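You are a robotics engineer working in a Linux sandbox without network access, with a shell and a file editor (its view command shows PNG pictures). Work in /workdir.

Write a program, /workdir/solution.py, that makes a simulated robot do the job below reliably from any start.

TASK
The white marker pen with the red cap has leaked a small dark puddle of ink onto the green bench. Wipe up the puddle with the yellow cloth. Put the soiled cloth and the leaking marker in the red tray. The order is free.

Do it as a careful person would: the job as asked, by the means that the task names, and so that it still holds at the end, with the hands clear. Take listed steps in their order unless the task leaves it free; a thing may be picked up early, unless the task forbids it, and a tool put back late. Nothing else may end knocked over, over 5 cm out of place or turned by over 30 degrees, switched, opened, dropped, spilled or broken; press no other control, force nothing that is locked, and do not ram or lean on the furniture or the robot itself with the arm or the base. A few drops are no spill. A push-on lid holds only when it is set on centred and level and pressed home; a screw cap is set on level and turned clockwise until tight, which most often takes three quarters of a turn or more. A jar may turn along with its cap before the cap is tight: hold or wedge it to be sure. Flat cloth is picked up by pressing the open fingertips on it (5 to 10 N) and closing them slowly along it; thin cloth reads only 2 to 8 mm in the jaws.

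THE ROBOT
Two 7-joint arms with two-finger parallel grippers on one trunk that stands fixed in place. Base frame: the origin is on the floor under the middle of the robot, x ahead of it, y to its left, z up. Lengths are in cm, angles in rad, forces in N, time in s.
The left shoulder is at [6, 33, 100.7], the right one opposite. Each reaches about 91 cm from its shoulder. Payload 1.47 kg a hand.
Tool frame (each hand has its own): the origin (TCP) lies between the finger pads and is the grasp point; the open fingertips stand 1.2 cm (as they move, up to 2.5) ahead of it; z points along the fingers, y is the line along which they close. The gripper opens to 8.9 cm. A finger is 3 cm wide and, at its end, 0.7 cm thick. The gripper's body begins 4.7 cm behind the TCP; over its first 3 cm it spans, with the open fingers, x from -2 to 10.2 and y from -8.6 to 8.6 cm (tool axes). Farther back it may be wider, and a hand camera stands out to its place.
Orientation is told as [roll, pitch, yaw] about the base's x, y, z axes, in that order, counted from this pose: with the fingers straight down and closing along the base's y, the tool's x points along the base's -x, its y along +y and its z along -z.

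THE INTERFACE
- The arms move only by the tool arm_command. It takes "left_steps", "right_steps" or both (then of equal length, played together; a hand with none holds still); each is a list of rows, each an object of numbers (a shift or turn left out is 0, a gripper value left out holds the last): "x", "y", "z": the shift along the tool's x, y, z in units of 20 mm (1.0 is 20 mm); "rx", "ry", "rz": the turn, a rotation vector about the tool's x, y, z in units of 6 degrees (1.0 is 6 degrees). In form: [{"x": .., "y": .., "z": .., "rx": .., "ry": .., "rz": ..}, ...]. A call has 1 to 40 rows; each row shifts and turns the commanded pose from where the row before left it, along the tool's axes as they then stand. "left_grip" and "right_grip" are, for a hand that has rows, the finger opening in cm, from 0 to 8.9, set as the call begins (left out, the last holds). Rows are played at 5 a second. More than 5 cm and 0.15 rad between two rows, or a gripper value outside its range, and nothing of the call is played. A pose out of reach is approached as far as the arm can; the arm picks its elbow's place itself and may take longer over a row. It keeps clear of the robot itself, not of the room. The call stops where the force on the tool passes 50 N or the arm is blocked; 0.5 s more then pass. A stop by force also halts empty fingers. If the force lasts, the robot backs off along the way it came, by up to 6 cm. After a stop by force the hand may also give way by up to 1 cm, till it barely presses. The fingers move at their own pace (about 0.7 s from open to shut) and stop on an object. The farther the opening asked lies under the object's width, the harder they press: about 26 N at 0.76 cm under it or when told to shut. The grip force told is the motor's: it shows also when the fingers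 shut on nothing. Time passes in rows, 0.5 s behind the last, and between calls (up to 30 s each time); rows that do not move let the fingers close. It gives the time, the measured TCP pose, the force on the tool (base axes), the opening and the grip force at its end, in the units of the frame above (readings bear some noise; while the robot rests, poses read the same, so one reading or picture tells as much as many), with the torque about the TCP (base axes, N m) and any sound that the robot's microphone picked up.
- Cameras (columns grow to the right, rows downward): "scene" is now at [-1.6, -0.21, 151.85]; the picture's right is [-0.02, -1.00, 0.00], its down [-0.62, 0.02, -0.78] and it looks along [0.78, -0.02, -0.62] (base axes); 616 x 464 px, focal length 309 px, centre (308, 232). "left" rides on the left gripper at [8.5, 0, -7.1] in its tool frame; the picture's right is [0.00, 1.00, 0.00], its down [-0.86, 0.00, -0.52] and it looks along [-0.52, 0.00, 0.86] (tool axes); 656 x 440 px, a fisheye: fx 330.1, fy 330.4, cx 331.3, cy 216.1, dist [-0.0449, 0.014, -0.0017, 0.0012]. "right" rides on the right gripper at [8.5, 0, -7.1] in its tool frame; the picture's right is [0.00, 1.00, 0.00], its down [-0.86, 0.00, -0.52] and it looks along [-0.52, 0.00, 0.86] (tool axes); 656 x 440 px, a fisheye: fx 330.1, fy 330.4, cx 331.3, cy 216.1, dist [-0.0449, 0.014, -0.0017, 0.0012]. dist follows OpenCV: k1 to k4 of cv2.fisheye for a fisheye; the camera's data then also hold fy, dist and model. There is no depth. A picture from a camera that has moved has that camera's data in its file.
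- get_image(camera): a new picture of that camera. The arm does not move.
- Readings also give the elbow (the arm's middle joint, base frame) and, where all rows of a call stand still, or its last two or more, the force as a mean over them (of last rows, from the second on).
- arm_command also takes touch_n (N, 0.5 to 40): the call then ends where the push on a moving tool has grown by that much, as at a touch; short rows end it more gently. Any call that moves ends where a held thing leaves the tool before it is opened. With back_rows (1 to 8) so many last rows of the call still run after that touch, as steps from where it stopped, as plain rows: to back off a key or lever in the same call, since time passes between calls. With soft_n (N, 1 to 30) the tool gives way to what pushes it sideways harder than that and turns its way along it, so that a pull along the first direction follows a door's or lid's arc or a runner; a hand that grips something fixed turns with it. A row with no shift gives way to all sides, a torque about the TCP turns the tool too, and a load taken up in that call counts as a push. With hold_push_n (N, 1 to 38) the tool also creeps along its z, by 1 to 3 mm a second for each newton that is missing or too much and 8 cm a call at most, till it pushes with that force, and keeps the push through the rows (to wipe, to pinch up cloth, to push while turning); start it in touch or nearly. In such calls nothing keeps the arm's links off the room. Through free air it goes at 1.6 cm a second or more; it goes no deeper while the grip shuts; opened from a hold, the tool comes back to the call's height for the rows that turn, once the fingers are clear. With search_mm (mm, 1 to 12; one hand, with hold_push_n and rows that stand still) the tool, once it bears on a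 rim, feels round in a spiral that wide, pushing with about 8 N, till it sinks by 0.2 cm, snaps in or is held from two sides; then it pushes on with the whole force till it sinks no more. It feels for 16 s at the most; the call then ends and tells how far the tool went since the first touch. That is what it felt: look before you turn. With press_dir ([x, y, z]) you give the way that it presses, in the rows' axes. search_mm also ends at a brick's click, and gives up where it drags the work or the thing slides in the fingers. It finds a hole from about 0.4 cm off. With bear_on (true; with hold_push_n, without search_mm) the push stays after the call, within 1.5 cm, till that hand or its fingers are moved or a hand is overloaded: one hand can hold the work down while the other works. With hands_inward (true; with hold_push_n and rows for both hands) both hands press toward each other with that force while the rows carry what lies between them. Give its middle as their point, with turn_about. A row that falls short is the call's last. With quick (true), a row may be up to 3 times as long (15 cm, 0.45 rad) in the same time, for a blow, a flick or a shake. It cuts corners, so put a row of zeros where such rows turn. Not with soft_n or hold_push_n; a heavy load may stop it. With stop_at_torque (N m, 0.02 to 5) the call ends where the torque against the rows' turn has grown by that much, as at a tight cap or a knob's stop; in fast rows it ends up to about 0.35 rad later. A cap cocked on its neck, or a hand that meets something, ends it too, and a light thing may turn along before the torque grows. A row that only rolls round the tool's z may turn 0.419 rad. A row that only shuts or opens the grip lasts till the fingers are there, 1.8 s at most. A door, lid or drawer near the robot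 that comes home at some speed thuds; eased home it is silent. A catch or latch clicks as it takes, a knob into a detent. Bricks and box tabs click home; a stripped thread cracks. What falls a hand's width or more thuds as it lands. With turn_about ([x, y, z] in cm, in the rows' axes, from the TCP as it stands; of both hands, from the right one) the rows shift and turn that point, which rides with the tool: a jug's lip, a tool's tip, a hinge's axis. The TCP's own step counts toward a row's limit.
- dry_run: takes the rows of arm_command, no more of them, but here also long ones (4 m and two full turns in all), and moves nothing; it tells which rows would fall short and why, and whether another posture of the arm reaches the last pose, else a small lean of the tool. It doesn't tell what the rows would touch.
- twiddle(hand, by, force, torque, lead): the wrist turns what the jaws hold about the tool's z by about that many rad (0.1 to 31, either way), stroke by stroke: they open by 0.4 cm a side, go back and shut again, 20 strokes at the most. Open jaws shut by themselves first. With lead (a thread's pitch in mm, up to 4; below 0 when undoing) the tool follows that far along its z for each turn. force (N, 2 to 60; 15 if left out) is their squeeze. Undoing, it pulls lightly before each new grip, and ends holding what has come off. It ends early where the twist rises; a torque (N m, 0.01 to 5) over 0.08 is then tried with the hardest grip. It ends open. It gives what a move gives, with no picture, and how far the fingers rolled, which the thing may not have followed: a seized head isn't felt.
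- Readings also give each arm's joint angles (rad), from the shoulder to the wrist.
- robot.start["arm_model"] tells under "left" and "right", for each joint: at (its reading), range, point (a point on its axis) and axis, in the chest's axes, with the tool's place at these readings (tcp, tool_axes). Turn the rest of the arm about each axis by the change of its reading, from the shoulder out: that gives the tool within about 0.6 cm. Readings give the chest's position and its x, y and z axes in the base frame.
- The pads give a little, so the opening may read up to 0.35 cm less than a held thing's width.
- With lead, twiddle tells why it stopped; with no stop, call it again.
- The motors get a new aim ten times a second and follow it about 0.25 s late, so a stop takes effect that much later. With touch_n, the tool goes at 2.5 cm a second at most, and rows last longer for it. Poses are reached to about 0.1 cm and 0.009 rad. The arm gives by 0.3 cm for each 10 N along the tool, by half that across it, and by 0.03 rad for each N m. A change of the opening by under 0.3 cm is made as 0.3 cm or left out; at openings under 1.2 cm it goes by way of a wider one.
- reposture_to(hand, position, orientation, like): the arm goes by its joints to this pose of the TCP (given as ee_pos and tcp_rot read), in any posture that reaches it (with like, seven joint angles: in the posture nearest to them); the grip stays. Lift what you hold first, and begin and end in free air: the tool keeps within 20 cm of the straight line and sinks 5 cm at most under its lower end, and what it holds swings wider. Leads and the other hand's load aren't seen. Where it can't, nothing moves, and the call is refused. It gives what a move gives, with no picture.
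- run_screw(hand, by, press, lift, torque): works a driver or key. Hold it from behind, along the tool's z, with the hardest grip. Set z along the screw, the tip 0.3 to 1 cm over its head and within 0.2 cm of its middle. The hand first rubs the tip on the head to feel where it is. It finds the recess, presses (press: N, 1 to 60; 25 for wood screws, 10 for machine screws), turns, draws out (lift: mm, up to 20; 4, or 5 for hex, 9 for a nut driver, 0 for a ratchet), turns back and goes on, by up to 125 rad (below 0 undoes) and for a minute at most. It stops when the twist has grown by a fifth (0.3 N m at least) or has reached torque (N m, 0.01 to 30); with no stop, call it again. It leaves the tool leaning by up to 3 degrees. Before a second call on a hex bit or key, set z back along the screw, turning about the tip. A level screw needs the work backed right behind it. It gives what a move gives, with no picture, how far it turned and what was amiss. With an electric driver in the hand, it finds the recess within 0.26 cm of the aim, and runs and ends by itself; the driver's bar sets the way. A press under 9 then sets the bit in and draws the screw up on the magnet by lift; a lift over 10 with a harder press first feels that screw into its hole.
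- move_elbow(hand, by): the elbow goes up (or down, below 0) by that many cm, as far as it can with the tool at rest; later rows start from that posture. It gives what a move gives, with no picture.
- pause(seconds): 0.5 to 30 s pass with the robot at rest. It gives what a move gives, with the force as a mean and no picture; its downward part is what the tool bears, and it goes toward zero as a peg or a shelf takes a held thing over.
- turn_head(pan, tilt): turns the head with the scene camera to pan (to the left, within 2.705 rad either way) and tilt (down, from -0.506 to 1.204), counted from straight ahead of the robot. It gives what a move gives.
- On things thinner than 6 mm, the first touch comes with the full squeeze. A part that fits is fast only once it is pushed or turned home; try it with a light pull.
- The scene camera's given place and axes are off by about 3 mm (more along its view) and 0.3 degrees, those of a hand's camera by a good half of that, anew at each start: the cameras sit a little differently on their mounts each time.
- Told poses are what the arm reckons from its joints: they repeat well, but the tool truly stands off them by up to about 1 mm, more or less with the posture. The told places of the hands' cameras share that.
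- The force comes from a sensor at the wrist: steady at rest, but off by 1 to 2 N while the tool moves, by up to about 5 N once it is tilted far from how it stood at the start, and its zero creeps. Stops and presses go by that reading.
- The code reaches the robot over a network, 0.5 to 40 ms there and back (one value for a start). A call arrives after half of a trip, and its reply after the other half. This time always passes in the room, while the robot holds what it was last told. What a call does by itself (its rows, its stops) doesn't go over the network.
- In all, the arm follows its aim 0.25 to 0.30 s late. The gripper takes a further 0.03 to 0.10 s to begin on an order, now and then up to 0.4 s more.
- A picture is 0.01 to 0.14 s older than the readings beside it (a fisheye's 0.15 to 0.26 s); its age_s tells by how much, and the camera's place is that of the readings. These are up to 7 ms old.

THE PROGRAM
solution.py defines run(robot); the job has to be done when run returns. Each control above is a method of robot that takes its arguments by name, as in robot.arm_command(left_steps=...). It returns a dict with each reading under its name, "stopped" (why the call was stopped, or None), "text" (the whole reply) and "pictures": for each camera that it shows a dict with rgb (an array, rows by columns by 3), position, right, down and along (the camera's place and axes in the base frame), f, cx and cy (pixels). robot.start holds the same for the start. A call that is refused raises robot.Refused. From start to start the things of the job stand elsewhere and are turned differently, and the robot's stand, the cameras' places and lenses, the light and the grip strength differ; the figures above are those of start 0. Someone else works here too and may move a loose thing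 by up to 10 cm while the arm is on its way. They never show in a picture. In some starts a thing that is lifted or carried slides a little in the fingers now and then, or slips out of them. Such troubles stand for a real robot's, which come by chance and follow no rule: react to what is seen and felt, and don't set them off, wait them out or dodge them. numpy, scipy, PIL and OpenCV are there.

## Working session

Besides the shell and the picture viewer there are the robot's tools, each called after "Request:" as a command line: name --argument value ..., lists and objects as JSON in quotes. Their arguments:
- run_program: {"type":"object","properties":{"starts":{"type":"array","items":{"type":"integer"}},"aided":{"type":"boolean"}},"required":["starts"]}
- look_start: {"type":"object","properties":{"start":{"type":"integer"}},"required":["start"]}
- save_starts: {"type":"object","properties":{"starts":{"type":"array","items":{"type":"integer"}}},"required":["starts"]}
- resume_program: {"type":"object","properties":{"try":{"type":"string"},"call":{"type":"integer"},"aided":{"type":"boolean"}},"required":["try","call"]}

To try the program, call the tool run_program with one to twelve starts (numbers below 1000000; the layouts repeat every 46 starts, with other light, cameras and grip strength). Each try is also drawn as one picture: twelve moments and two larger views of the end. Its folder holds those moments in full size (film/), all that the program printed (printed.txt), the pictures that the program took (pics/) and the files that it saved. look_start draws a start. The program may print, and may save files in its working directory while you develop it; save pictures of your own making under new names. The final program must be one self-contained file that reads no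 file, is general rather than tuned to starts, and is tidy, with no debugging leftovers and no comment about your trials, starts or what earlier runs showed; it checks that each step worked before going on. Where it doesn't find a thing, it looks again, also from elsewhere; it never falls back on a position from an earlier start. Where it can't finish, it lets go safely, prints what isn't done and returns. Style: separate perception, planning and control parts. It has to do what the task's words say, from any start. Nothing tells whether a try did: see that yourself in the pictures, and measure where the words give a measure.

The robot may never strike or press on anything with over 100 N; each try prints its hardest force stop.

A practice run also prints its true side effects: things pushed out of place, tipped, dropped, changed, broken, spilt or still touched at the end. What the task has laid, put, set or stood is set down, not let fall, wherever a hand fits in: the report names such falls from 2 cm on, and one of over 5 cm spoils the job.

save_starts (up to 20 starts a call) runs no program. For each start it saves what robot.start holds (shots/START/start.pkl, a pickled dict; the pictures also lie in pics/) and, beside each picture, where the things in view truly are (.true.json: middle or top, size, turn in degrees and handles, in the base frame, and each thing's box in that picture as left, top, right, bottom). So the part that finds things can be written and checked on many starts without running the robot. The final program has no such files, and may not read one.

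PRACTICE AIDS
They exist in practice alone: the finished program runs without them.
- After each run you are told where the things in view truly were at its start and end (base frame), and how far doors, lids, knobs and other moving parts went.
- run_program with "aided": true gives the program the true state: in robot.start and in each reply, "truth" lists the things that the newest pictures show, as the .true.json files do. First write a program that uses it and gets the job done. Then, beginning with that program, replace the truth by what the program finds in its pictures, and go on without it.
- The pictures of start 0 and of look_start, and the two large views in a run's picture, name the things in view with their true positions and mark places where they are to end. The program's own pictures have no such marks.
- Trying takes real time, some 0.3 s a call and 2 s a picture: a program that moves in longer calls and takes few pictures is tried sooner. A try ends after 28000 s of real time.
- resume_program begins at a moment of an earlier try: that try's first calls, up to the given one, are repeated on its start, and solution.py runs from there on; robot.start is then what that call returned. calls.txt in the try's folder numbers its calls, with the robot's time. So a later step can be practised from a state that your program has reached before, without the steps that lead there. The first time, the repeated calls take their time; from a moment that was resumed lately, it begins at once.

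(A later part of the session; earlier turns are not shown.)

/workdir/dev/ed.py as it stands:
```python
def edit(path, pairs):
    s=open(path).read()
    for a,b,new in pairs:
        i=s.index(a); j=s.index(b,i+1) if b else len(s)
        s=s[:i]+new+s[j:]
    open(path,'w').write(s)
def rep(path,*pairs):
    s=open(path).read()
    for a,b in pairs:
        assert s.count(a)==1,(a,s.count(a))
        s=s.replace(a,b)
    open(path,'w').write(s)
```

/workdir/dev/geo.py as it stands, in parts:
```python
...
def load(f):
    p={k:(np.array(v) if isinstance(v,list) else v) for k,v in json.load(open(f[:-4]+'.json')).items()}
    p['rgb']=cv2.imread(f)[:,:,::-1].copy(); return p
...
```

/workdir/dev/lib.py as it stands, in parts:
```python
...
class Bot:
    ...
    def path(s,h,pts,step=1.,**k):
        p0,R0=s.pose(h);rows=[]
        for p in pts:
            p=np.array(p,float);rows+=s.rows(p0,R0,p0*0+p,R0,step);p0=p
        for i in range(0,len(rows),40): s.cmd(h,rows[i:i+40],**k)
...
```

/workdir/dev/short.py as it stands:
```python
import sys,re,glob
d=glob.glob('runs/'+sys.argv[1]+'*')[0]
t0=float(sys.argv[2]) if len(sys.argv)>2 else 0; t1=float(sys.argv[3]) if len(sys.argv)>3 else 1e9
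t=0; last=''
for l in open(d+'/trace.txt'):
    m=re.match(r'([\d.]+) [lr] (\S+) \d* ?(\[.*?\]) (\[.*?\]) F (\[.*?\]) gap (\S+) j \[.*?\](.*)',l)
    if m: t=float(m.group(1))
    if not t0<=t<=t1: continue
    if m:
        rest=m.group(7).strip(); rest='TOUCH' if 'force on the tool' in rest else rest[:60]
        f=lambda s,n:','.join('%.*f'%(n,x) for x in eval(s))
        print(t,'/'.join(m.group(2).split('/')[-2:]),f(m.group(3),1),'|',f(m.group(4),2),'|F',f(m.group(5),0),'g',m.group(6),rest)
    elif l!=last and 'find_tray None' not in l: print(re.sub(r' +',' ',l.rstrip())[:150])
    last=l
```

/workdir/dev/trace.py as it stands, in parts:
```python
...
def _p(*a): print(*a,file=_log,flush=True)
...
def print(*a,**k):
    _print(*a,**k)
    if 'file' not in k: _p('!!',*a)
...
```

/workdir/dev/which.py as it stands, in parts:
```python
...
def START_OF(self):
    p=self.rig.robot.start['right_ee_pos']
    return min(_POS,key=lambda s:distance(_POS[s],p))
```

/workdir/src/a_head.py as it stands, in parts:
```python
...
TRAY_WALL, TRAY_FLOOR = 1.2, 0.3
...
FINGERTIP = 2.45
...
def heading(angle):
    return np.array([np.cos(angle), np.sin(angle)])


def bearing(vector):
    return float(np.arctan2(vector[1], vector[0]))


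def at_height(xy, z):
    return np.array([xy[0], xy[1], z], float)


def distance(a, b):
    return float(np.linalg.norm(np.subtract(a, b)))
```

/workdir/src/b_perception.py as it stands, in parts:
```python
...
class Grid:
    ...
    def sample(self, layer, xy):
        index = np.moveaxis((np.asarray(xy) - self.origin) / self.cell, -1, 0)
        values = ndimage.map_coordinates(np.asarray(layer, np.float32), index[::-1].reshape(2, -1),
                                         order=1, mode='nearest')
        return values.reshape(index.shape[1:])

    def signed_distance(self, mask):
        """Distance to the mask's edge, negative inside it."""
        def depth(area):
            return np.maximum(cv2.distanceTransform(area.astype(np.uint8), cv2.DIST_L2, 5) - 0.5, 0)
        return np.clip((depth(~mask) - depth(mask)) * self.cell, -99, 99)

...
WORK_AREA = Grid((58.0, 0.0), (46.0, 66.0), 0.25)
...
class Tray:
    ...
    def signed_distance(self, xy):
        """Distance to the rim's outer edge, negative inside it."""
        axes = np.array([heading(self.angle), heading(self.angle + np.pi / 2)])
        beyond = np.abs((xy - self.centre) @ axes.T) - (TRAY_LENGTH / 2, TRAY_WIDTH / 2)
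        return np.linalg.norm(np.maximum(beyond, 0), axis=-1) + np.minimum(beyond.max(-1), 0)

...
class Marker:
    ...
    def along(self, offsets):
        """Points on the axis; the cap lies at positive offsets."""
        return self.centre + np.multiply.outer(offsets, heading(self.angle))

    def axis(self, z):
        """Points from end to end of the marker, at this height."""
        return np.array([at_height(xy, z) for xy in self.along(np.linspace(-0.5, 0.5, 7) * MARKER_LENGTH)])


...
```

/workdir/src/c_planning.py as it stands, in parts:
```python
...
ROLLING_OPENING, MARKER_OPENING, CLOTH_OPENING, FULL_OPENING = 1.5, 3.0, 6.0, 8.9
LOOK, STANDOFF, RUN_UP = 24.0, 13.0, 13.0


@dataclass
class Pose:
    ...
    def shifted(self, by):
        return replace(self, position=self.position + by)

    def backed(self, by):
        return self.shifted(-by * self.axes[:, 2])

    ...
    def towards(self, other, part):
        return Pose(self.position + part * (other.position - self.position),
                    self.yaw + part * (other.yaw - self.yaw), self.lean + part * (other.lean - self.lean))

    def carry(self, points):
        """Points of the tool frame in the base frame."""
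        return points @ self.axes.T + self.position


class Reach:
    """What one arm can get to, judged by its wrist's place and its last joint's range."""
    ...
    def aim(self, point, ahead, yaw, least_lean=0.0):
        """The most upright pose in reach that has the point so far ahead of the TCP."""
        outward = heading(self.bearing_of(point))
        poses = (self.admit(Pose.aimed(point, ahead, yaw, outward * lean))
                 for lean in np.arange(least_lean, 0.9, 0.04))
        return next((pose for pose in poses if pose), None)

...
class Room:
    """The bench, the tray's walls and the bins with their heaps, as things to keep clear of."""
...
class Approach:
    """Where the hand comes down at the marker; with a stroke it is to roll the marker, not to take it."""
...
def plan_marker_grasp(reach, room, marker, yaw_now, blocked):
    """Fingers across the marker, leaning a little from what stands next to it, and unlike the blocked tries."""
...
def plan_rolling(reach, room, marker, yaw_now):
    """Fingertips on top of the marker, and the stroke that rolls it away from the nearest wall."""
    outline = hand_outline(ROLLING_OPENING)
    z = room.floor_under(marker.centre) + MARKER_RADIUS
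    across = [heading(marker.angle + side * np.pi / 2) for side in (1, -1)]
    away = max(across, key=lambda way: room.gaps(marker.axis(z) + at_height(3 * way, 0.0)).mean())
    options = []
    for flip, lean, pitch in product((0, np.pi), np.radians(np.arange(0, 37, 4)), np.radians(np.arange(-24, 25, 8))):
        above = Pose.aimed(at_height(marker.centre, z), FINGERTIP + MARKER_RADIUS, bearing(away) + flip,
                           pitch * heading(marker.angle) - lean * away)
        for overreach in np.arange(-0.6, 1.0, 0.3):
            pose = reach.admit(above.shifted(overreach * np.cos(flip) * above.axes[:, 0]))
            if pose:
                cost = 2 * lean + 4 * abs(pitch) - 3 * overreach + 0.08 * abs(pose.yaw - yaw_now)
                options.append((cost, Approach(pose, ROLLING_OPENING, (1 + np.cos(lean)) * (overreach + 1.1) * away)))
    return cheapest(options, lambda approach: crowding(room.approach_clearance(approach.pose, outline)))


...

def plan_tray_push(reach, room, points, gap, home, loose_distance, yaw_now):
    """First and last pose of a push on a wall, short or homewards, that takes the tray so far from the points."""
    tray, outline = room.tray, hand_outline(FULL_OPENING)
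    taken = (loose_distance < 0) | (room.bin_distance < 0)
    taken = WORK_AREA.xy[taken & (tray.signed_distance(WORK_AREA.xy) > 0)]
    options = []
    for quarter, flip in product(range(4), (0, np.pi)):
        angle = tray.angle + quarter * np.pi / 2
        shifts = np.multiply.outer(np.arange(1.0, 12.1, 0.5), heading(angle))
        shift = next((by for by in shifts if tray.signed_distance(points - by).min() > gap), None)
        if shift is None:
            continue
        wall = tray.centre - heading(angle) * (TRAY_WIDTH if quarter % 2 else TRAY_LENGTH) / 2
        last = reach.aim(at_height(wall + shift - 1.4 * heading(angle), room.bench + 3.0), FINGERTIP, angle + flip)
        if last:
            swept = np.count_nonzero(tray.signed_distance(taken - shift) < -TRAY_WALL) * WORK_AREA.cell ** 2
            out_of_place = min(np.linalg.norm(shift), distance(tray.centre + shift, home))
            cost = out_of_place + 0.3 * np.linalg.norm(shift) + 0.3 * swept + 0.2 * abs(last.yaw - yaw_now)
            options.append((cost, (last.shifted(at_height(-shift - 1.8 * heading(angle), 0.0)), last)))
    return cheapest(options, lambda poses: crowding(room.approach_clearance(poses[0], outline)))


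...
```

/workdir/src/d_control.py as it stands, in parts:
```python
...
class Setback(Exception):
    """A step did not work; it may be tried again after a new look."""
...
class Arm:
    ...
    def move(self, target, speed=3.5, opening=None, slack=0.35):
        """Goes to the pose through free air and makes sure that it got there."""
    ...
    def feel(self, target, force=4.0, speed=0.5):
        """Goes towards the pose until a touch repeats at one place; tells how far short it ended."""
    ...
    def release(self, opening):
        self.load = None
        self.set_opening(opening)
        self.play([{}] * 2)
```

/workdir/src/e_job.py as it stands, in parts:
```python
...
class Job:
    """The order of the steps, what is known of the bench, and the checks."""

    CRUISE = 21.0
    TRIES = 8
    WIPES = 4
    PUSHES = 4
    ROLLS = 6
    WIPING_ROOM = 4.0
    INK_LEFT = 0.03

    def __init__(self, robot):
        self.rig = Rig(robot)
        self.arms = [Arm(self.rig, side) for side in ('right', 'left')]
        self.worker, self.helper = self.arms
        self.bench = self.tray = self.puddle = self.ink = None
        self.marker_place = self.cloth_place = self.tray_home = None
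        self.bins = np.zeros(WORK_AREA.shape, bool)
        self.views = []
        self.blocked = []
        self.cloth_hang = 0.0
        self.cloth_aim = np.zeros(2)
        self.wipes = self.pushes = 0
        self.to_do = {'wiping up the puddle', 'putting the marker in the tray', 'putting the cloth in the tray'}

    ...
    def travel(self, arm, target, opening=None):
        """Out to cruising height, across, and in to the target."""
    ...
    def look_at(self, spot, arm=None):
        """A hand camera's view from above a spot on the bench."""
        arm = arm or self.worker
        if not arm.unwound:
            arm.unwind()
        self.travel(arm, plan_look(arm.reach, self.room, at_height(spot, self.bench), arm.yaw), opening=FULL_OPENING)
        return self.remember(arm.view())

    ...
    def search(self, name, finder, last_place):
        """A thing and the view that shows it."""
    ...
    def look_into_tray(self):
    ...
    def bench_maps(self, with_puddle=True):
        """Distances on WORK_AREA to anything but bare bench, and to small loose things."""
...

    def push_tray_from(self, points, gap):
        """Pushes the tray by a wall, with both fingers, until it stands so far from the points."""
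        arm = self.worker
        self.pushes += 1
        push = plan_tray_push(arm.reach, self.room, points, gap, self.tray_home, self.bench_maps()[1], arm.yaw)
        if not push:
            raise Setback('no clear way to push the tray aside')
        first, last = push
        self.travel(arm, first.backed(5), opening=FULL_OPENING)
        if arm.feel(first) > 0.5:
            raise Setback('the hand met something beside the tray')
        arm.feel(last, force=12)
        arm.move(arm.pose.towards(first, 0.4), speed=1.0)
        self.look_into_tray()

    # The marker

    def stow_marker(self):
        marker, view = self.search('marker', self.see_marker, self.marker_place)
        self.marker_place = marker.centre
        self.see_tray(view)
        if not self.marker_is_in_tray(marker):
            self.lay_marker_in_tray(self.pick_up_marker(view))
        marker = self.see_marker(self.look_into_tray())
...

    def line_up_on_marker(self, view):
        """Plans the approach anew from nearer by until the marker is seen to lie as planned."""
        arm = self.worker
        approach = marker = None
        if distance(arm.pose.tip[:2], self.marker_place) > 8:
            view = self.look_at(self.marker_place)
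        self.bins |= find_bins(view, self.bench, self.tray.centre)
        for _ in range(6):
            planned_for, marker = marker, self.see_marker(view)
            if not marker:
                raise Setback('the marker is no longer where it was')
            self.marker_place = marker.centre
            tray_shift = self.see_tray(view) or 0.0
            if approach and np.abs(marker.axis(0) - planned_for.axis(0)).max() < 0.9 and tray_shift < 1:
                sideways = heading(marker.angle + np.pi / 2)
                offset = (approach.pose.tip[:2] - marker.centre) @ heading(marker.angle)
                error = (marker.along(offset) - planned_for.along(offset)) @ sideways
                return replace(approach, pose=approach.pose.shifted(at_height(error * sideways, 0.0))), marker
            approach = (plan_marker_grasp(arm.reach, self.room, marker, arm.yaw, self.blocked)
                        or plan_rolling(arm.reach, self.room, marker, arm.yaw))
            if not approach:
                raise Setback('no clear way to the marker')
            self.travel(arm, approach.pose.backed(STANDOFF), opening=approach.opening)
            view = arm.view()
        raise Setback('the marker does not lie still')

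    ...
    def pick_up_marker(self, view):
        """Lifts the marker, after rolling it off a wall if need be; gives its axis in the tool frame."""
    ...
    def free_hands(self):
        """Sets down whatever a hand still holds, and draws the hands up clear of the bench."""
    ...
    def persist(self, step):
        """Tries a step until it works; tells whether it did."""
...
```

```bash
cd /workdir; python3 dev/short.py 015_start7 | cut -c1-150 | awk '/^HOOK/{f=1} f' | head -70; echo ------; python3 dev/short.py 015_start0 | cut -c1-150 | awk '/^HOOK/{f=1} f' | grep -v find_tray | head -40
```

```text
HOOK ('bin', 4.0, 0)
19.0 travel/move 61.5,-19.5,97.0 | -0.00,0.00,-0.26 |F -0,-0,-0 g 2.94 
20.1 travel/move 60.1,-27.9,100.1 | 0.00,0.00,-0.26 |F -0,-0,0 g 8.87 
 > find_marker [ 59.61 -27.97] 133.2
 > find_tray [ 78.83 -17.68] 86.0
 > plan_marker_grasp [ 59.61 -27.97 78.51] yaw -47 lean [0. 0.] stroke None
22.8 travel/move 59.6,-28.0,97.0 | 0.00,0.00,-0.81 |F 0,-0,0 g 2.94 
23.7 travel/move 59.6,-28.0,91.6 | 0.00,0.00,-0.81 |F 0,-1,0 g 2.94 
 > find_marker [ 59.87 -28. ] 133.0
 > find_tray [ 78.83 -17.68] 86.0
25.3 come_down/move 59.8,-27.8,86.4 | 0.00,0.00,-0.82 |F 0,-1,0 g 2.94 
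28.7 come_down/feel 59.7,-27.8,79.6 | 0.00,0.00,-0.81 |F 0,-0,-0 g 2.94 
30.7 come_down/feel 59.8,-27.9,78.5 | 0.00,-0.00,-0.81 |F -0,-1,1 g 2.94 TOUCH
31.8 come_down/feel 59.8,-27.9,78.5 | 0.00,-0.00,-0.81 |F 0,-1,1 g 2.94 TOUCH
33.0 pick_up_marker/set_opening 59.8,-27.9,78.5 | 0.00,-0.00,-0.81 |F 0,0,1 g 1.64 
 > find_marker_shift -0.25
34.6 pick_up_marker/move 59.8,-27.8,84.5 | 0.00,-0.00,-0.81 |F 0,-1,-0 g 1.64 
35.9 travel/move 59.6,-27.7,97.0 | 0.00,-0.00,-0.81 |F -0,-0,-0 g 1.64 
40.6 travel/move 70.3,-33.2,97.1 | 0.01,0.00,3.14 |F 0,-0,-0 g 1.64 
42.0 travel/move 70.4,-33.0,83.8 | -0.00,0.01,3.14 |F 0,-1,0 g 1.64 
44.8 _hooked/feel 70.1,-33.1,78.6 | -0.00,-0.01,-3.14 |F -0,-1,-0 g 1.64 
45.9 release/set_opening 70.1,-33.1,78.6 | -0.00,-0.01,-3.14 |F 0,-0,0 g 3.04 
46.9 _hooked/release 70.1,-33.1,78.6 | -0.00,-0.01,-3.14 |F -0,-0,-0 g 3.04 
47.9 _hooked/move 70.2,-33.1,83.6 | -0.00,-0.01,-3.14 |F 0,-1,-0 g 3.04 
49.4 _hooked/move 70.2,-33.1,86.5 | -0.00,-0.01,-3.14 |F -0,-0,0 g 0.0 
51.4 _hooked/move 69.8,-29.0,84.6 | 0.67,-0.00,-3.14 |F 0,-1,0 g 0.0 
52.7 _hooked/feel 69.8,-28.9,83.6 | 0.67,-0.00,-3.14 |F 0,-0,1 g 0.0 TOUCH
53.7 _hooked/feel 69.8,-28.9,83.6 | 0.67,-0.00,-3.14 |F -0,-1,1 g 0.0 TOUCH
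54.8 _hooked/feel 69.8,-28.9,83.6 | 0.66,-0.00,-3.14 |F -0,-0,1 g 0.0 TOUCH
56.0 _hooked/feel 69.8,-29.0,83.6 | 0.67,-0.00,-3.14 |F -0,-1,1 g 0.0 TOUCH
57.8 _hooked/move 69.8,-26.0,87.6 | 0.67,-0.00,-3.14 |F 0,-0,-0 g 0.0 
59.3 travel/move 66.8,-19.2,97.1 | 0.67,-0.00,-3.14 |F 0,-0,0 g 0.0 
62.0 travel/move 69.9,-35.7,100.0 | -0.00,0.00,-3.14 |F 0,-0,0 g 8.87 
TRUTH [('reject tray', [71.3, -18.5, 78.7], 84.0), ('marker pen', [70.4, -33.3, 76.9], 0.0)]
HOOK END
 > find_marker [ 69.86 -32.76] 0.3
 > find_tray [ 71.29 -18.4 ] 84.0
 > find_marker [ 69.86 -32.76] 0.3
 > find_tray [ 71.29 -18.4 ] 84.0
 > plan_marker_grasp None
 > plan_rolling [ 69.85 -31.86 80.31] yaw -90 lean [0. 0.] stroke [ 0.02316668 -3.99993291]
67.9 travel/move 69.8,-32.0,97.1 | -0.00,0.00,-1.57 |F 0,-0,0 g 1.52 
68.9 travel/move 69.8,-31.8,93.3 | 0.01,0.00,-1.56 |F 0,-1,1 g 1.52 
 > find_marker [ 69.97 -33.07] 0.2
70.4 come_down/move 69.9,-32.3,88.4 | 0.00,0.00,-1.57 |F 0,-1,0 g 1.52 
74.0 come_down/feel 69.8,-32.1,81.2 | -0.00,-0.00,-1.56 |F 0,-0,0 g 1.52 
76.3 come_down/feel 69.9,-32.1,80.3 | -0.00,-0.00,-1.56 |F 0,-0,0 g 1.52 TOUCH
77.4 come_down/feel 69.9,-32.1,80.3 | 0.00,-0.00,-1.57 |F -0,-1,1 g 1.52 TOUCH
78.8 pick_up_marker/slide 69.9,-32.1,80.2 | 0.00,-0.00,-1.57 |F -1,-0,4 g 1.52 
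82.2 pick_up_marker/slide 69.9,-36.2,80.4 | 0.00,-0.00,-1.57 |F -1,-0,4 g 1.52 
83.7 travel/move 69.9,-36.3,96.7 | 0.00,-0.00,-1.57 |F 0,-0,-0 g 1.52 
86.1 travel/move 70.0,-33.0,100.1 | -0.00,0.00,-0.50 |F 0,-0,1 g 8.87 
 > find_marker [ 69.96 -38.77] -2.8
 > find_tray [ 71.29 -18.4 ] 84.0
 > plan_marker_grasp None
 > plan_rolling [ 70.05 -37.07 79.9 ] yaw -93 lean [ -1. -20.] stroke [0.04798693 0.96865841]
90.3 travel/move 70.4,-30.9,97.2 | 0.00,-0.35,-1.63 |F 0,-0,0 g 1.43 
91.3 travel/move 70.2,-32.5,92.1 | 0.00,-0.35,-1.62 |F 0,-0,0 g 1.43 
 > find_marker [ 69.72 -38.81] -3.6
92.9 come_down/move 70.2,-34.4,87.5 | -0.00,-0.35,-1.61 |F 0,-0,0 g 1.43 
96.4 come_down/feel 70.0,-36.8,80.8 | -0.00,-0.35,-1.62 |F 0,-1,0 g 1.43 
98.7 come_down/feel 70.0,-37.2,79.9 | -0.00,-0.35,-1.62 |F -0,0,1 g 1.43 TOUCH
99.8 come_down/feel 70.1,-37.1,79.9 | 0.00,-0.35,-1.62 |F 0,-1,0 g 1.43 TOUCH
101.2 pick_up_marker/slide 70.1,-37.1,79.8 | 0.00,-0.35,-1.62 |F -1,0,5 g 1.43 
102.5 pick_up_marker/slide 70.1,-36.1,79.7 | 0.00,-0.35,-1.62 |F -0,0,2 g 1.43 
104.5 travel/move 70.3,-29.9,96.9 | 0.00,-0.35,-1.62 |F 0,-0,0 g 1.43 
106.4 travel/move 69.8,-38.7,100.1 | 0.00,0.00,-1.62 |F 0,-0,0 g 8.87 
 > find_marker [ 69.78 -38.08] -2.5
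 > plan_marker_grasp None
 > plan_rolling [ 69.84 -36.58 80.01] yaw -93 lean [ -1. -16.] stroke [0.04334562 0.9796724 ]
------
HOOK ('bin', 3.1, 0)
18.2 travel/move 56.9,-21.0,97.1 | -0.00,0.00,-0.27 |F -0,-0,0 g 2.94 
19.8 travel/move 69.1,-31.2,100.1 | 0.01,0.01,-0.27 |F 0,-0,0 g 8.83 
 > find_marker [ 69.22 -31.11] -172.9
 > plan_marker_grasp [ 69.24 -31.3 78.79] yaw -173 lean [-1. 6.] stroke None
26.1 travel/move 69.5,-33.2,97.1 | -0.10,0.00,-3.01 |F -0,-0,0 g 3.04 
27.1 travel/move 69.4,-32.5,91.7 | -0.11,0.00,-3.02 |F -0,0,1 g 3.04 
 > find_marker [ 68.95 -30.66] -173.0
28.7 come_down/move 69.3,-31.6,86.7 | -0.11,0.00,-3.02 |F 0,-0,0 g 3.04 
32.1 come_down/feel 69.2,-31.0,79.8 | -0.10,-0.00,-3.02 |F -0,-0,0 g 3.04 
34.3 come_down/feel 69.1,-30.9,78.8 | -0.10,-0.00,-3.02 |F -1,0,1 g 3.04 TOUCH
35.5 come_down/feel 69.1,-30.8,78.8 | -0.10,0.00,-3.02 |F -0,0,1 g 3.04 TOUCH
36.6 pick_up_marker/set_opening 69.1,-30.9,78.8 | -0.11,0.00,-3.02 |F 0,-0,1 g 0.0 
!! stow_marker: the right hand missed the marker
39.8 _run/free_hands 69.4,-32.8,97.1 | -0.11,0.00,-3.02 |F -0,-0,0 g 3.01 
40.8 travel/move 68.9,-30.7,100.1 | -0.00,0.00,-3.02 |F 0,-0,-0 g 8.9 
 > find_marker [ 76.42 -29.31] -162.8
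 > find_marker [ 76.42 -29.31] -162.8
 > plan_marker_grasp [ 72.69 -30.78 78.88] yaw -163 lean [-3. 9.] stroke None
43.4 travel/move 71.5,-33.4,97.2 | -0.16,-0.00,-2.83 |F -0,0,0 g 3.04 
44.5 travel/move 73.3,-32.7,91.6 | -0.16,-0.00,-2.84 |F -0,-0,0 g 3.04 
 > find_marker [ 77.45 -28.65] -163.1
 > plan_marker_grasp [ 72.47 -30.27 79.15] yaw -164 lean [28. 11.] stroke None
46.5 travel/move 71.5,-33.5,97.2 | -0.16,-0.00,-2.84 |F 0,-0,0 g 3.04 
48.1 travel/move 62.8,-34.1,97.2 | -0.06,0.52,-2.87 |F -0,0,0 g 3.04 
49.2 travel/move 66.5,-32.8,90.3 | -0.06,0.52,-2.87 |F -0,0,0 g 3.04 
 > find_marker [ 77.95 -28.57] -163.0
51.1 come_down/move 68.8,-31.9,86.0 | -0.07,0.52,-2.89 |F 0,1,0 g 3.04 
54.5 come_down/feel 72.1,-30.6,80.1 | -0.07,0.52,-2.88 |F 0,0,0 g 3.04 
56.8 come_down/feel 72.6,-30.3,79.1 | -0.05,0.53,-2.87 |F -0,1,1 g 3.04 TOUCH
57.9 come_down/feel 72.5,-30.3,79.1 | -0.05,0.53,-2.87 |F -1,0,1 g 3.04 TOUCH
59.1 pick_up_marker/set_opening 72.5,-30.3,79.1 | -0.05,0.53,-2.87 |F 1,-0,1 g 1.95 
 > find_marker_shift 0.0
60.5 pick_up_marker/move 69.7,-31.4,84.2 | -0.05,0.52,-2.88 |F -0,0,0 g 1.95 
 > plan_marker_placing [ 69.89 -15.16 79.62] yaw -183 lean [30. -2.]
 > plan_low_route [array([ 68.9, -31.7, 85.7]), array([ 66.4, -15. , 85.7])]
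61.5 lay_marker_in_tray/move 68.9,-31.7,85.7 | -0.05,0.53,-2.88 |F 0,0,0 g 1.95 
64.0 lay_marker_in_tray/move 66.4,-15.0,85.8 | -0.00,0.52,3.09 |F -0,0,0 g 1.95 
 > find_marker_shift 0.0
68.3 lay_marker_in_tray/feel 69.8,-15.2,79.6 | -0.00,0.52,3.09 |F -0,0,0 g 1.95 
```

```bash
cd /workdir; for s in 9 18 13 3; do echo == $s; python3 dev/short.py 015_start$s | cut -c1-150 | awk '/TRUTH/{f=1} f' | grep -E 'TRUTH|find_marker |plan_rolling|plan_marker_grasp|slide|set_opening'; done; python3 dev/short.py 015_start7 104 | cut -c1-150 | grep -E 'TRUTH|find_marker |plan_rolling|slide|set_opening|!!' | head -30
```

```text
== 9
TRUTH [('reject tray', [70.0, -17.0, 78.7], 0.0), ('marker pen', [61.4, -32.4, 76.9], -180.0)]
 > find_marker [ 61.15 -32.61] 179.5
 > find_marker [ 61.15 -32.61] 179.5
 > plan_marker_grasp [ 61.15 -32.53 78.56] yaw -181 lean [-0. -3.] stroke None
 > find_marker [ 61.18 -32.57] 179.9
75.9 pick_up_marker/set_opening 61.1,-32.5,78.6 | 0.06,0.00,3.13 |F -0,0,0 g 1.68 
87.0 release/set_opening 70.2,-19.3,79.4 | 0.27,-0.00,3.14 |F 0,-0,-0 g 2.97 
 > find_marker [ 72.09 -20.1 ] 179.7
== 18
TRUTH [('reject tray', [75.0, -12.0, 78.7], 0.0), ('marker pen', [67.2, -28.0, 76.9], 2.0)]
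 > find_marker [ 66.98 -28.05] 1.1
 > find_marker [ 66.98 -28.05] 1.1
 > plan_marker_grasp [ 66.98 -27.96 78.66] yaw -179 lean [ 0. -3.] stroke None
 > find_marker [ 67.07 -27.83] 1.7
78.5 pick_up_marker/set_opening 67.0,-27.7,78.6 | 0.05,0.00,-3.12 |F -0,0,0 g 1.67 
90.5 release/set_opening 72.4,-12.8,79.2 | 0.00,0.00,1.57 |F 0,0,-0 g 2.96 
 > find_marker [ 72.93 -10.62] 90.1
== 13
TRUTH [('reject tray', [70.1, -11.9, 78.7], 0.0), ('marker pen', [61.5, -25.4, 76.9], 25.0)]
 > find_marker [ 61.04 -25.12] 25.1
 > find_marker [ 61.04 -25.12] 25.1
 > plan_marker_grasp [ 58.32 -26.39 78.51] yaw -155 lean [0. 0.] stroke None
 > find_marker [ 60.76 -25.24] 26.6
76.4 pick_up_marker/set_opening 58.3,-26.4,78.6 | 0.00,0.00,-2.70 |F -0,-0,1 g 1.68 
87.6 release/set_opening 67.0,-14.7,79.5 | 0.28,-0.00,3.13 |F -0,-0,-0 g 3.04 
 > find_marker [ 68.19 -15.36] 179.0
== 3
TRUTH [('reject tray', [75.0, -11.7, 78.7], 0.0), ('marker pen', [69.6, -25.1, 76.9], 180.0)]
 > find_marker [ 69.43 -25.21] -179.7
 > find_marker [ 69.43 -25.21] -179.7
 > plan_marker_grasp [ 69.43 -25.5 78.88] yaw -180 lean [-0. 9.] stroke None
 > find_marker [ 69.55 -25.06] 179.6
78.1 pick_up_marker/set_opening 69.5,-25.4,78.9 | -0.16,-0.00,-3.13 |F 0,-0,0 g 1.68 
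88.0 release/set_opening 72.1,-12.0,79.5 | -0.00,-0.00,1.59 |F 0,-0,0 g 2.96 
 > find_marker [ 72.54 -13.84] 91.5
 > find_marker [ 69.78 -38.08] -2.5
 > plan_rolling [ 69.84 -36.58 80.01] yaw -93 lean [ -1. -16.] stroke [0.04334562 0.9796724 ]
 > find_marker [ 69.77 -38.27] -3.3
121.2 pick_up_marker/slide 69.9,-36.8,80.0 | 0.00,-0.28,-1.61 |F -1,-0,5 g 1.43 
122.7 pick_up_marker/slide 69.9,-35.7,79.8 | 0.00,-0.28,-1.61 |F 1,0,4 g 1.43 
 > find_marker [ 69.82 -37.62] -2.9
 > plan_rolling [ 69.88 -36.41 80.1 ] yaw -93 lean [ -1. -16.] stroke [0.0780679 1.56706597]
 > find_marker [ 69.94 -37.86] -3.3
141.5 pick_up_marker/slide 70.0,-36.7,80.1 | 0.00,-0.28,-1.62 |F -1,-0,4 g 1.52 
143.3 pick_up_marker/slide 70.0,-35.1,79.9 | 0.00,-0.28,-1.62 |F 0,0,3 g 1.52 
 > find_marker [ 69.68 -36.37] -2.1
 > plan_rolling [ 69.68 -36.31 80.43] yaw -92 lean [ -1. -16.] stroke [0.14666325 3.91978056]
 > find_marker [ 69.86 -37.02] -3.0
159.4 pick_up_marker/slide 69.8,-37.0,80.4 | 0.00,-0.28,-1.61 |F 0,-0,4 g 1.4 
162.8 pick_up_marker/slide 69.8,-33.0,80.1 | 0.00,-0.28,-1.61 |F -1,-0,4 g 1.43 
 > find_marker [ 69.77 -39.49] -3.3
 > plan_rolling None
!! stow_marker: no clear way to the marker
 > find_marker [ 69.66 -39.64] -3.2
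 > find_marker [ 69.66 -39.64] -3.2
 > plan_rolling None
!! stow_marker: no clear way to the marker
 > find_marker [ 69.65 -39.47] -2.8
 > find_marker [ 69.65 -39.47] -2.8
 > plan_rolling None
!! stow_marker: no clear way to the marker
 > find_marker [ 69.64 -39.47] -2.8
 > find_marker [ 69.64 -39.47] -2.8
 > plan_rolling None
!! stow_marker: no clear way to the marker
```

```bash
cd /workdir; ls shots | tr '\n' ' '; ls shots/0 shots/0/pics; python3 - <<'E'
import json,glob
print(json.dumps(json.load(open(glob.glob('shots/0/pics/*scene.true.json')[0])))[:1800])
E
nproc; cat dev/build.sh; cat dev/ed.py; cat dev/which.py; cat dev/hook_tray.py
```

```text
0 1 10 11 12 13 14 15 16 17 18 19 2 20 21 22 23 24 25 26 27 28 29 3 30 31 32 33 4 5 6 7 8 9 shots/0:
pics
start.pkl

shots/0/pics:
000_left.json
000_left.png
000_left.true.json
000_right.json
000_right.png
000_right.true.json
000_scene.json
000_scene.png
000_scene.true.json
{"time_s": 0.0, "things": [{"name": "cleaning cloth", "centre": [61.8, 19.8, 76.1], "corners": [[71.3, 12.0, 76.1], [69.4, 29.6, 76.1], [51.7, 27.8, 76.1], [53.7, 10.2, 76.1]], "top_z": 76.2, "own_corners": [[51.7, 27.8, 76.1], [53.7, 10.2, 76.1], [71.3, 12.0, 76.1], [69.4, 29.6, 76.1]], "lies_open": 1.0, "box": [208, 278, 270, 323]}, {"name": "reject tray", "centre": [75.0, -17.0, 78.7], "size": [22.0, 19.0, 5.5], "yaw": 0.0, "tilt": 0, "foot_top_z": [76.0, 81.5], "box": [323, 231, 387, 284]}, {"name": "marker pen", "centre": [68.7, -30.8, 76.9], "size": [13.5, 2.0, 1.8], "yaw": -173.0, "tilt": 0, "foot_top_z": [76.0, 77.8], "box": [389, 264, 407, 290]}, {"name": "thumb screw", "centre": [64.8, 0.5, 76.8], "size": [2.1, 2.1, 1.6], "yaw": -10.0, "tilt": 180, "foot_top_z": [76.0, 77.6]}, {"name": "thumb screw", "centre": [67.2, 4.2, 76.8], "size": [2.1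, 2.1, 1.6], "yaw": 170.0, "tilt": 180, "foot_top_z": [76.0, 77.6]}, {"name": "thumb screw", "centre": [67.8, -1.0, 76.8], "size": [2.1, 2.1, 1.6], "yaw": 60.0, "tilt": 180, "foot_top_z": [76.0, 77.6], "box": [303, 275, 310, 281]}]}
2
#!/bin/bash
cd /workdir; cat src/[a-e]_*.py "$@" > solution.py; python3 -m py_compile solution.py && echo built
def edit(path, pairs):
    s=open(path).read()
    for a,b,new in pairs:
        i=s.index(a); j=s.index(b,i+1) if b else len(s)
        s=s[:i]+new+s[j:]
    open(path,'w').write(s)
def rep(path,*pairs):
    s=open(path).read()
    for a,b in pairs:
        assert s.count(a)==1,(a,s.count(a))
        s=s.replace(a,b)
    open(path,'w').write(s)


_POS={0: [35.32, -16.91, 112.35], 1: [39.68, -23.85, 106.0], 2: [36.44, -14.32, 109.31], 3: [39.41, -24.2, 110.39], 4: [42.04, -26.57, 112.23], 5: [37.45, -27.2, 110.2], 6: [37.82, -26.67, 111.61], 7: [38.27, -25.92, 112.15], 8: [39.15, -24.68, 105.05], 9: [37.1, -27.68, 113.22], 10: [39.43, -24.25, 106.59], 11: [40.81, -21.72, 104.16], 12: [36.06, -28.96, 108.92], 13: [35.11, -17.4, 113.18], 14: [39.93, -23.34, 103.77], 15: [37.88, -26.6, 109.83], 16: [43.99, -21.92, 110.19], 17: [40.36, -22.66, 105.15], 18: [41.4, -20.68, 106.67], 19: [39.37, -24.3, 106.89], 20: [33.99, -19.39, 112.02], 21: [42.33, -26.05, 112.73], 22: [37.22, -27.5, 112.26], 23: [34.35, -18.81, 113.51], 24: [46.9, -31.25, 103.46], 25: [41.04, -21.41, 108.22], 26: [42.53, -27.43, 106.12], 27: [42.61, -18.03, 103.25], 28: [37.72, -26.76, 107.41], 29: [38.81, -25.18, 105.05], 30: [33.43, -20.39, 112.47], 31: [44.59, -29.2, 104.39], 32: [42.82, -17.53, 103.37], 33: [40.36, -22.66, 108.65]}
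def START_OF(self):
    p=self.rig.robot.start['right_ee_pos']
    return min(_POS,key=lambda s:distance(_POS[s],p))


# ---- dev hook: after the marker is stowed, shove the tray towards / over the puddle
_locate=Job.locate_puddle
def _hooked(self):
    if not getattr(self,'_did',False):
        self._did=True
        arm=self.worker
        k=int(round(sum(self.rig.robot.start['right_ee_pos'])*100))%3
        by=[np.array([-5.,2.]),np.array([-8.5,2.5]),np.array([-9.,0.])][k]
        _p('HOOK',by)
        # drag it by pressing on its floor
        m=self.marker_place
        spot=self.tray.centre+0.0*(self.tray.centre-m)
        spot=self.tray.centre+1.5*(self.tray.centre-m)/np.linalg.norm(self.tray.centre-m)
        pose=arm.reach.aim(at_height(spot,self.bench+.3),FINGERTIP,arm.yaw)
        self.travel(arm,pose.shifted(3*UP),opening=3.0)
        arm.feel(pose.shifted(-1*UP))
        arm.slide([arm.pose.tip[:2]+by],push=12)
        self.look_into_tray()
        _p('HOOK END')
    return _locate(self)
_hooked.__name__='locate_puddle'
Job.locate_puddle=_hooked
```

```bash
cd /workdir; cat > dev/mc.py <<'E'
import sys,json,pickle,glob,time
sys.path.insert(0,'.')
import numpy as np
exec(''.join(open(f).read() for f in sorted(glob.glob('src/[a-e]_*.py'))))
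rng=np.random.default_rng(int(sys.argv[1]))
out=[]
for n in range(int(sys.argv[2])):
    s=rng.integers(34)
    st=pickle.load(open(f'shots/{s}/start.pkl','rb'))
    things={}
    for f in glob.glob(f'shots/{s}/pics/*.true.json'):
        for t in json.load(open(f))['things']: things[t['name']]=t
    if 'marker pen' not in things: continue
    t=things['reject tray']; m=things['marker pen']
    tray=Tray(np.array(t['centre'][:2]),np.radians(t['yaw']))
    # layout offset: stand differs by up to 5 cm; round to the nominal tray place
    off=np.round((tray.centre-(75,-17))/5)*5 if abs(t['yaw'])<1 else None
    if off is None: continue
    xy=WORK_AREA.xy-off
    bins=(xy[...,0]>55)&(xy[...,0]<81)&(xy[...,1]<-39.9)&(xy[...,1]>-55)
    room=Room(76.0,tray,bins); reach=Reach('right',st)
    while True:
        mk=Marker(np.array(m['centre'][:2])+rng.uniform(4,10)*heading(rng.uniform(0,7)),np.radians(m['yaw']+rng.uniform(-20,20)))
        p=mk.axis(0)[:,:2]
        gt,gb=tray.signed_distance(p).min(),WORK_AREA.sample(room.bin_distance,p).min()
        if gt>1.2 and gb>1.2 and (p-off)[:,0].min()>50: break
    t0=time.time()
    g=plan_marker_grasp(reach,room,mk,-0.3,[])
    res='ok'
    if not g:
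        res='NONE'
        for by in (2,4):
            for d in ((0,1),(1,0)):
                if res=='NONE' and plan_marker_grasp(reach,Room(76.0,Tray(tray.centre+by*np.array(d),tray.angle),bins),mk,-0.3,[]): res=f'push {by} {d}'
        print(s,(mk.centre-off).round(1),round(np.degrees(mk.angle)),'tray %.1f bin %.1f'%(gt,gb),res,flush=True)
    out.append(res)
import collections; print(collections.Counter(out))
E
(timeout 500 python3 dev/mc.py 1 200 > /tmp/mc1.txt 2>&1 &) ; timeout 500 python3 dev/mc.py 2 200; sleep 20; cat /tmp/mc1.txt
```

```text
0 [ 65.  -37.4] -180 tray 10.9 bin 2.5 NONE
19 [ 61.8 -38.6] 0 tray 12.1 bin 1.3 NONE
Counter({'ok': 130, 'NONE': 2})
1 [ 66.4 -37.4] -176 tray 10.5 bin 2.0 NONE
2 [ 59.6 -38.1] -2 tray 11.8 bin 1.5 NONE
1 [ 71.9 -38. ] -181 tray 11.4 bin 1.8 NONE
24 [ 59.  -37.9] 5 tray 10.8 bin 1.7 NONE
32 [ 73.4 -29. ] -1 tray 2.4 bin 10.7 push 2 (0, 1)
Counter({'ok': 129, 'NONE': 4, 'push 2 (0, 1)': 1})
```

```bash
cd /workdir; python3 - <<'E'
import sys; sys.path.insert(0,'dev')
from ed import *
rep('src/c_planning.py',
("for overreach in np.arange(-0.6, 1.0, 0.3):","for overreach in (-0.6, -0.3, 0.0):"),
("options.append((cost, Approach(pose, ROLLING_OPENING, (1 + np.cos(lean)) * (overreach + 1.1) * away)))",
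 "options.append((cost, Approach(pose, ROLLING_OPENING, (1 + np.cos(lean)) * (overreach + 1.0) * away)))"),
('''def plan_tray_push(reach, room, points, gap, home, loose_distance, yaw_now):
    """First and last pose of a push on a wall, short or homewards, that takes the tray so far from the points."""
''','''def plan_tray_push(reach, room, points, gap, homes, loose_distance, yaw_now):
    """First and last pose of a push on a wall that takes the tray so far from the points, and leaves it near a home."""
'''),
('''        if last:
            swept = np.count_nonzero(tray.signed_distance(taken - shift) < -TRAY_WALL) * WORK_AREA.cell ** 2
            out_of_place = min(np.linalg.norm(shift), distance(tray.centre + shift, home))
''','''        out_of_place = min(distance(tray.centre + shift, home) for home in homes)
        if last and out_of_place < TRAY_PLAY:
            swept = np.count_nonzero(tray.signed_distance(taken - shift) < -TRAY_WALL) * WORK_AREA.cell ** 2
'''),
("LOOK, STANDOFF, RUN_UP = 24.0, 13.0, 13.0\n","LOOK, STANDOFF, RUN_UP = 24.0, 13.0, 13.0\nTRAY_PLAY = 4.4\n"),
)
edit('src/e_job.py',[
("    def push_tray_from(","    # The marker",'''    def push_tray_from(self, points, gap):
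        """Pushes the tray by a wall until it stands so far from the points; tells whether there was a way to."""
        arm, before = self.worker, self.tray.centre
        homes = (self.tray_home, before - self.tray_pushed)
        push = plan_tray_push(arm.reach, self.room, points, gap, homes, self.bench_maps()[1], arm.yaw)
        self.pushes += 1
        if not push or self.pushes > self.PUSHES:
            return False
        first, last = push
        self.travel(arm, first.backed(5), opening=FULL_OPENING)
        if arm.feel(first) > 0.5:
            raise Setback('the hand met something beside the tray')
        arm.feel(last, force=12)
        arm.move(arm.pose.towards(first, 0.4), speed=1.0)
        self.look_into_tray()
        self.tray_pushed += self.tray.centre - before
        return True

'''),
])
rep('src/e_job.py',
("        self.cloth_aim = np.zeros(2)\n","        self.cloth_aim, self.tray_pushed = np.zeros(2), np.zeros(2)\n"),
('''            approach = (plan_marker_grasp(arm.reach, self.room, marker, arm.yaw, self.blocked)
                        or plan_rolling(arm.reach, self.room, marker, arm.yaw))
            if not approach:
                raise Setback('no clear way to the marker')
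''','''            approach = self.approach_to(marker)
'''),
('''    def line_up_on_marker(self, view):
''','''    def approach_to(self, marker):
        """A grasp if there is room for one; else the tray has to give way, or the marker be rolled off the wall."""
        arm = self.worker
        grasp = plan_marker_grasp(arm.reach, self.room, marker, arm.yaw, self.blocked)
        if grasp:
            return grasp
        points = marker.axis(self.bench)[:, :2]
        gap = self.tray.signed_distance(points).min()
        if -TRAY_WALL < gap < 5.0 and self.push_tray_from(points, gap + 1.9):
            raise Setback('the tray stood too near the marker')
        rolling = plan_rolling(arm.reach, self.room, marker, arm.yaw)
        if not rolling:
            raise Setback('no clear way to the marker')
        return rolling

    def line_up_on_marker(self, view):
'''),
("    PUSHES = 4\n","    PUSHES = 6\n"),
)
E
cat > dev/hook_marker.py <<'E'


# ---- dev hook: first put the marker hard by a wall
_stow=Job.stow_marker
CASES=[('front',0.6,90),('tray',0.6,0),('alley',2.4,0),('bin',2.2,0),('bin',1.3,0),('tray',1.5,0)]
def _truth(self):
    l=self.rig.robot.get_image(camera='right')
    _p('TRUTH',[(t['name'],t.get('centre'),t.get('yaw')) for t in l.get('truth',[]) if 'marker' in t['name'] or 'tray' in t['name']])
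def _hooked(self):
    if not getattr(self,'_did',False):
        self._did=True
        arm=self.worker
        wall,gap,deg=CASES[START_OF(self)%6]
        _p('HOOK',wall,gap)
        for _ in range(3):
            try:
                marker,view=self.search('marker',self.see_marker,self.marker_place); self.marker_place=marker.centre
                held=self.pick_up_marker(view); break
            except Setback: self.free_hands()
        room=self.room
        def place(g):
            if wall=='bin': c=self.tray.centre+(-15,-10); d=np.array([0,-1.]); f=lambda p:WORK_AREA.sample(room.bin_distance,p)
            elif wall=='tray': c=self.tray.centre+(-5,-17); d=np.array([0,1.]); f=self.tray.signed_distance
            elif wall=='alley': c=self.tray.centre+(-1,-17); d=np.array([0,1.]); f=self.tray.signed_distance
            else: c=self.tray.centre+(-20,-1); d=np.array([1.,0]); f=self.tray.signed_distance
            m=Marker(c,np.radians(deg))
            while f(m.along(np.linspace(-6.7,6.7,5))).min()>g: m=Marker(m.centre+0.05*d,m.angle)
            return m,d
        g0=6.8 if wall=='bin' else 5.8
        m,d=place(g0)
        pose=min(filter(None,(arm.reach.aim(at_height(m.centre,self.bench+.15),FINGERTIP,m.angle+f) for f in (0,np.pi))),key=lambda p:abs(p.yaw-arm.yaw))
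        mid=pose.carry(held).mean(0)[:2]
        pose=pose.shifted(at_height(((m.centre-mid)@heading(m.angle))*heading(m.angle),0.0))
        self.travel(arm,pose.backed(5)); arm.feel(pose); arm.release(3.0); arm.move(arm.pose.backed(18),slack=1)
        # push it with the fingers' narrow edges, the camera away from the bin
        yaw=bearing(d) if wall!='alley' and wall!='tray' else bearing(-d)
        if wall=='bin': yaw=bearing(d)
        if wall=='front': yaw=0.0
        first=arm.reach.aim(at_height(m.centre-3.3*d,self.bench+0.35),FINGERTIP,yaw)
        self.travel(arm,first.backed(12),opening=5.0); arm.feel(first)
        arm.feel(first.shifted(at_height((3.3-2.2+g0-gap)*d,0)),speed=0.06,force=3)
        arm.move(arm.pose.shifted(at_height(-0.6*d,0)),speed=0.2,slack=0.2)
        arm.move(arm.pose.backed(5),slack=1)
        m,_=place(gap)
        self.marker_place=m.centre
        self.look_at(m.centre); _truth(self)
        _p('HOOK END')
    return _stow(self)
_hooked.__name__='stow_marker'
Job.stow_marker=_hooked
def _run(self):
    if self.persist(self.survey): self.persist(self.stow_marker)
Job.run=_run
E
cat dev/trace.py; dev/build.sh dev/trace.py dev/which.py dev/hook_marker.py
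```

```text
# ---- dev trace
import traceback as _tb
_log=open('trace.txt','w')
def _p(*a): print(*a,file=_log,flush=True)
_cmd=Rig.command
def _command(self,**a):
    r=_cmd(self,**a); l=self.readings
    h='left' if 'left_steps' in a else 'right'
    st=[f.name for f in _tb.extract_stack() if f.name not in('_command','play','run','persist','<module>','_run_code','_run_module_as_main')][-3:]
    extra=[x for x in l['text'].split('\n') if any(w in x for w in ('short','sound','heard','thud','reach'))]
    _p(l['time_s'],h[0],'/'.join(st),len(a[h+'_steps']),l[h+'_ee_pos'],l[h+'_tcp_rot'],'F',l[h+'_force'],'gap',l[h+'_finger_gap'],'j',[round(x,1) for x in l[h+'_joint angles']],(r or '')[:75],' '.join(extra)[:200])
    return r
Rig.command=_command
_print=print
def print(*a,**k):
    _print(*a,**k)
    if 'file' not in k: _p('!!',*a)
def _wrap(name,fmt):
    f=globals()[name]
    def g(*a,**k):
        r=f(*a,**k); _p('   >',name,'None' if r is None else fmt(r)); return r
    globals()[name]=g
_P=lambda p:f'{p.position.round(2)} yaw {np.degrees(p.yaw):.0f} lean {np.degrees(p.lean).round(0)}'
for n in ('plan_marker_placing','plan_pinch','plan_run_up','plan_cloth_placing'): _wrap(n,_P)
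for n in ('find_tray','find_marker'): _wrap(n,lambda m:f'{m.centre.round(2)} {np.degrees(m.angle):.1f}')
for n in ('find_cloth','find_puddle','find_ink'): _wrap(n,lambda m:f'{m.centre.round(2) if m.area else None} area {m.area:.3f}')
for n in ('find_bench_height','plan_free_spot','find_marker_shift'): _wrap(n,str)
for n in ('plan_marker_grasp','plan_rolling'): _wrap(n,lambda a:_P(a.pose)+f' stroke {a.stroke}')
_wrap('plan_tray_push',lambda r:[_P(p) for p in r])
_wrap('plan_low_route',lambda r:[p.position.round(1) for p in r])
_call=Rig.call
def _c(self,control,**a):
    r=_call(self,control,**a)
    if control!='arm_command': l=self.readings; h=a['hand']; _p(l['time_s'],h[0],control,l[h+'_ee_pos'],l[h+'_tcp_rot'],l[h+'_joint angles'],r)
    return r
Rig.call=_c
_fi=find_ink
def find_ink(view,bench,puddle):
    g=Grid(puddle.centre,8.0,0.05); col,row=view.project(np.dstack([g.xy,np.full(g.shape,bench)]))
    import os
    n=len([f for f in os.listdir('.') if f.startswith('ink')])
    cv2.imwrite(f'ink{n}.png',cv2.remap(np.ascontiguousarray(view.camera['rgb']),col,row,cv2.INTER_CUBIC)[:,:,::-1])
    return _fi(view,bench,puddle)
built
```

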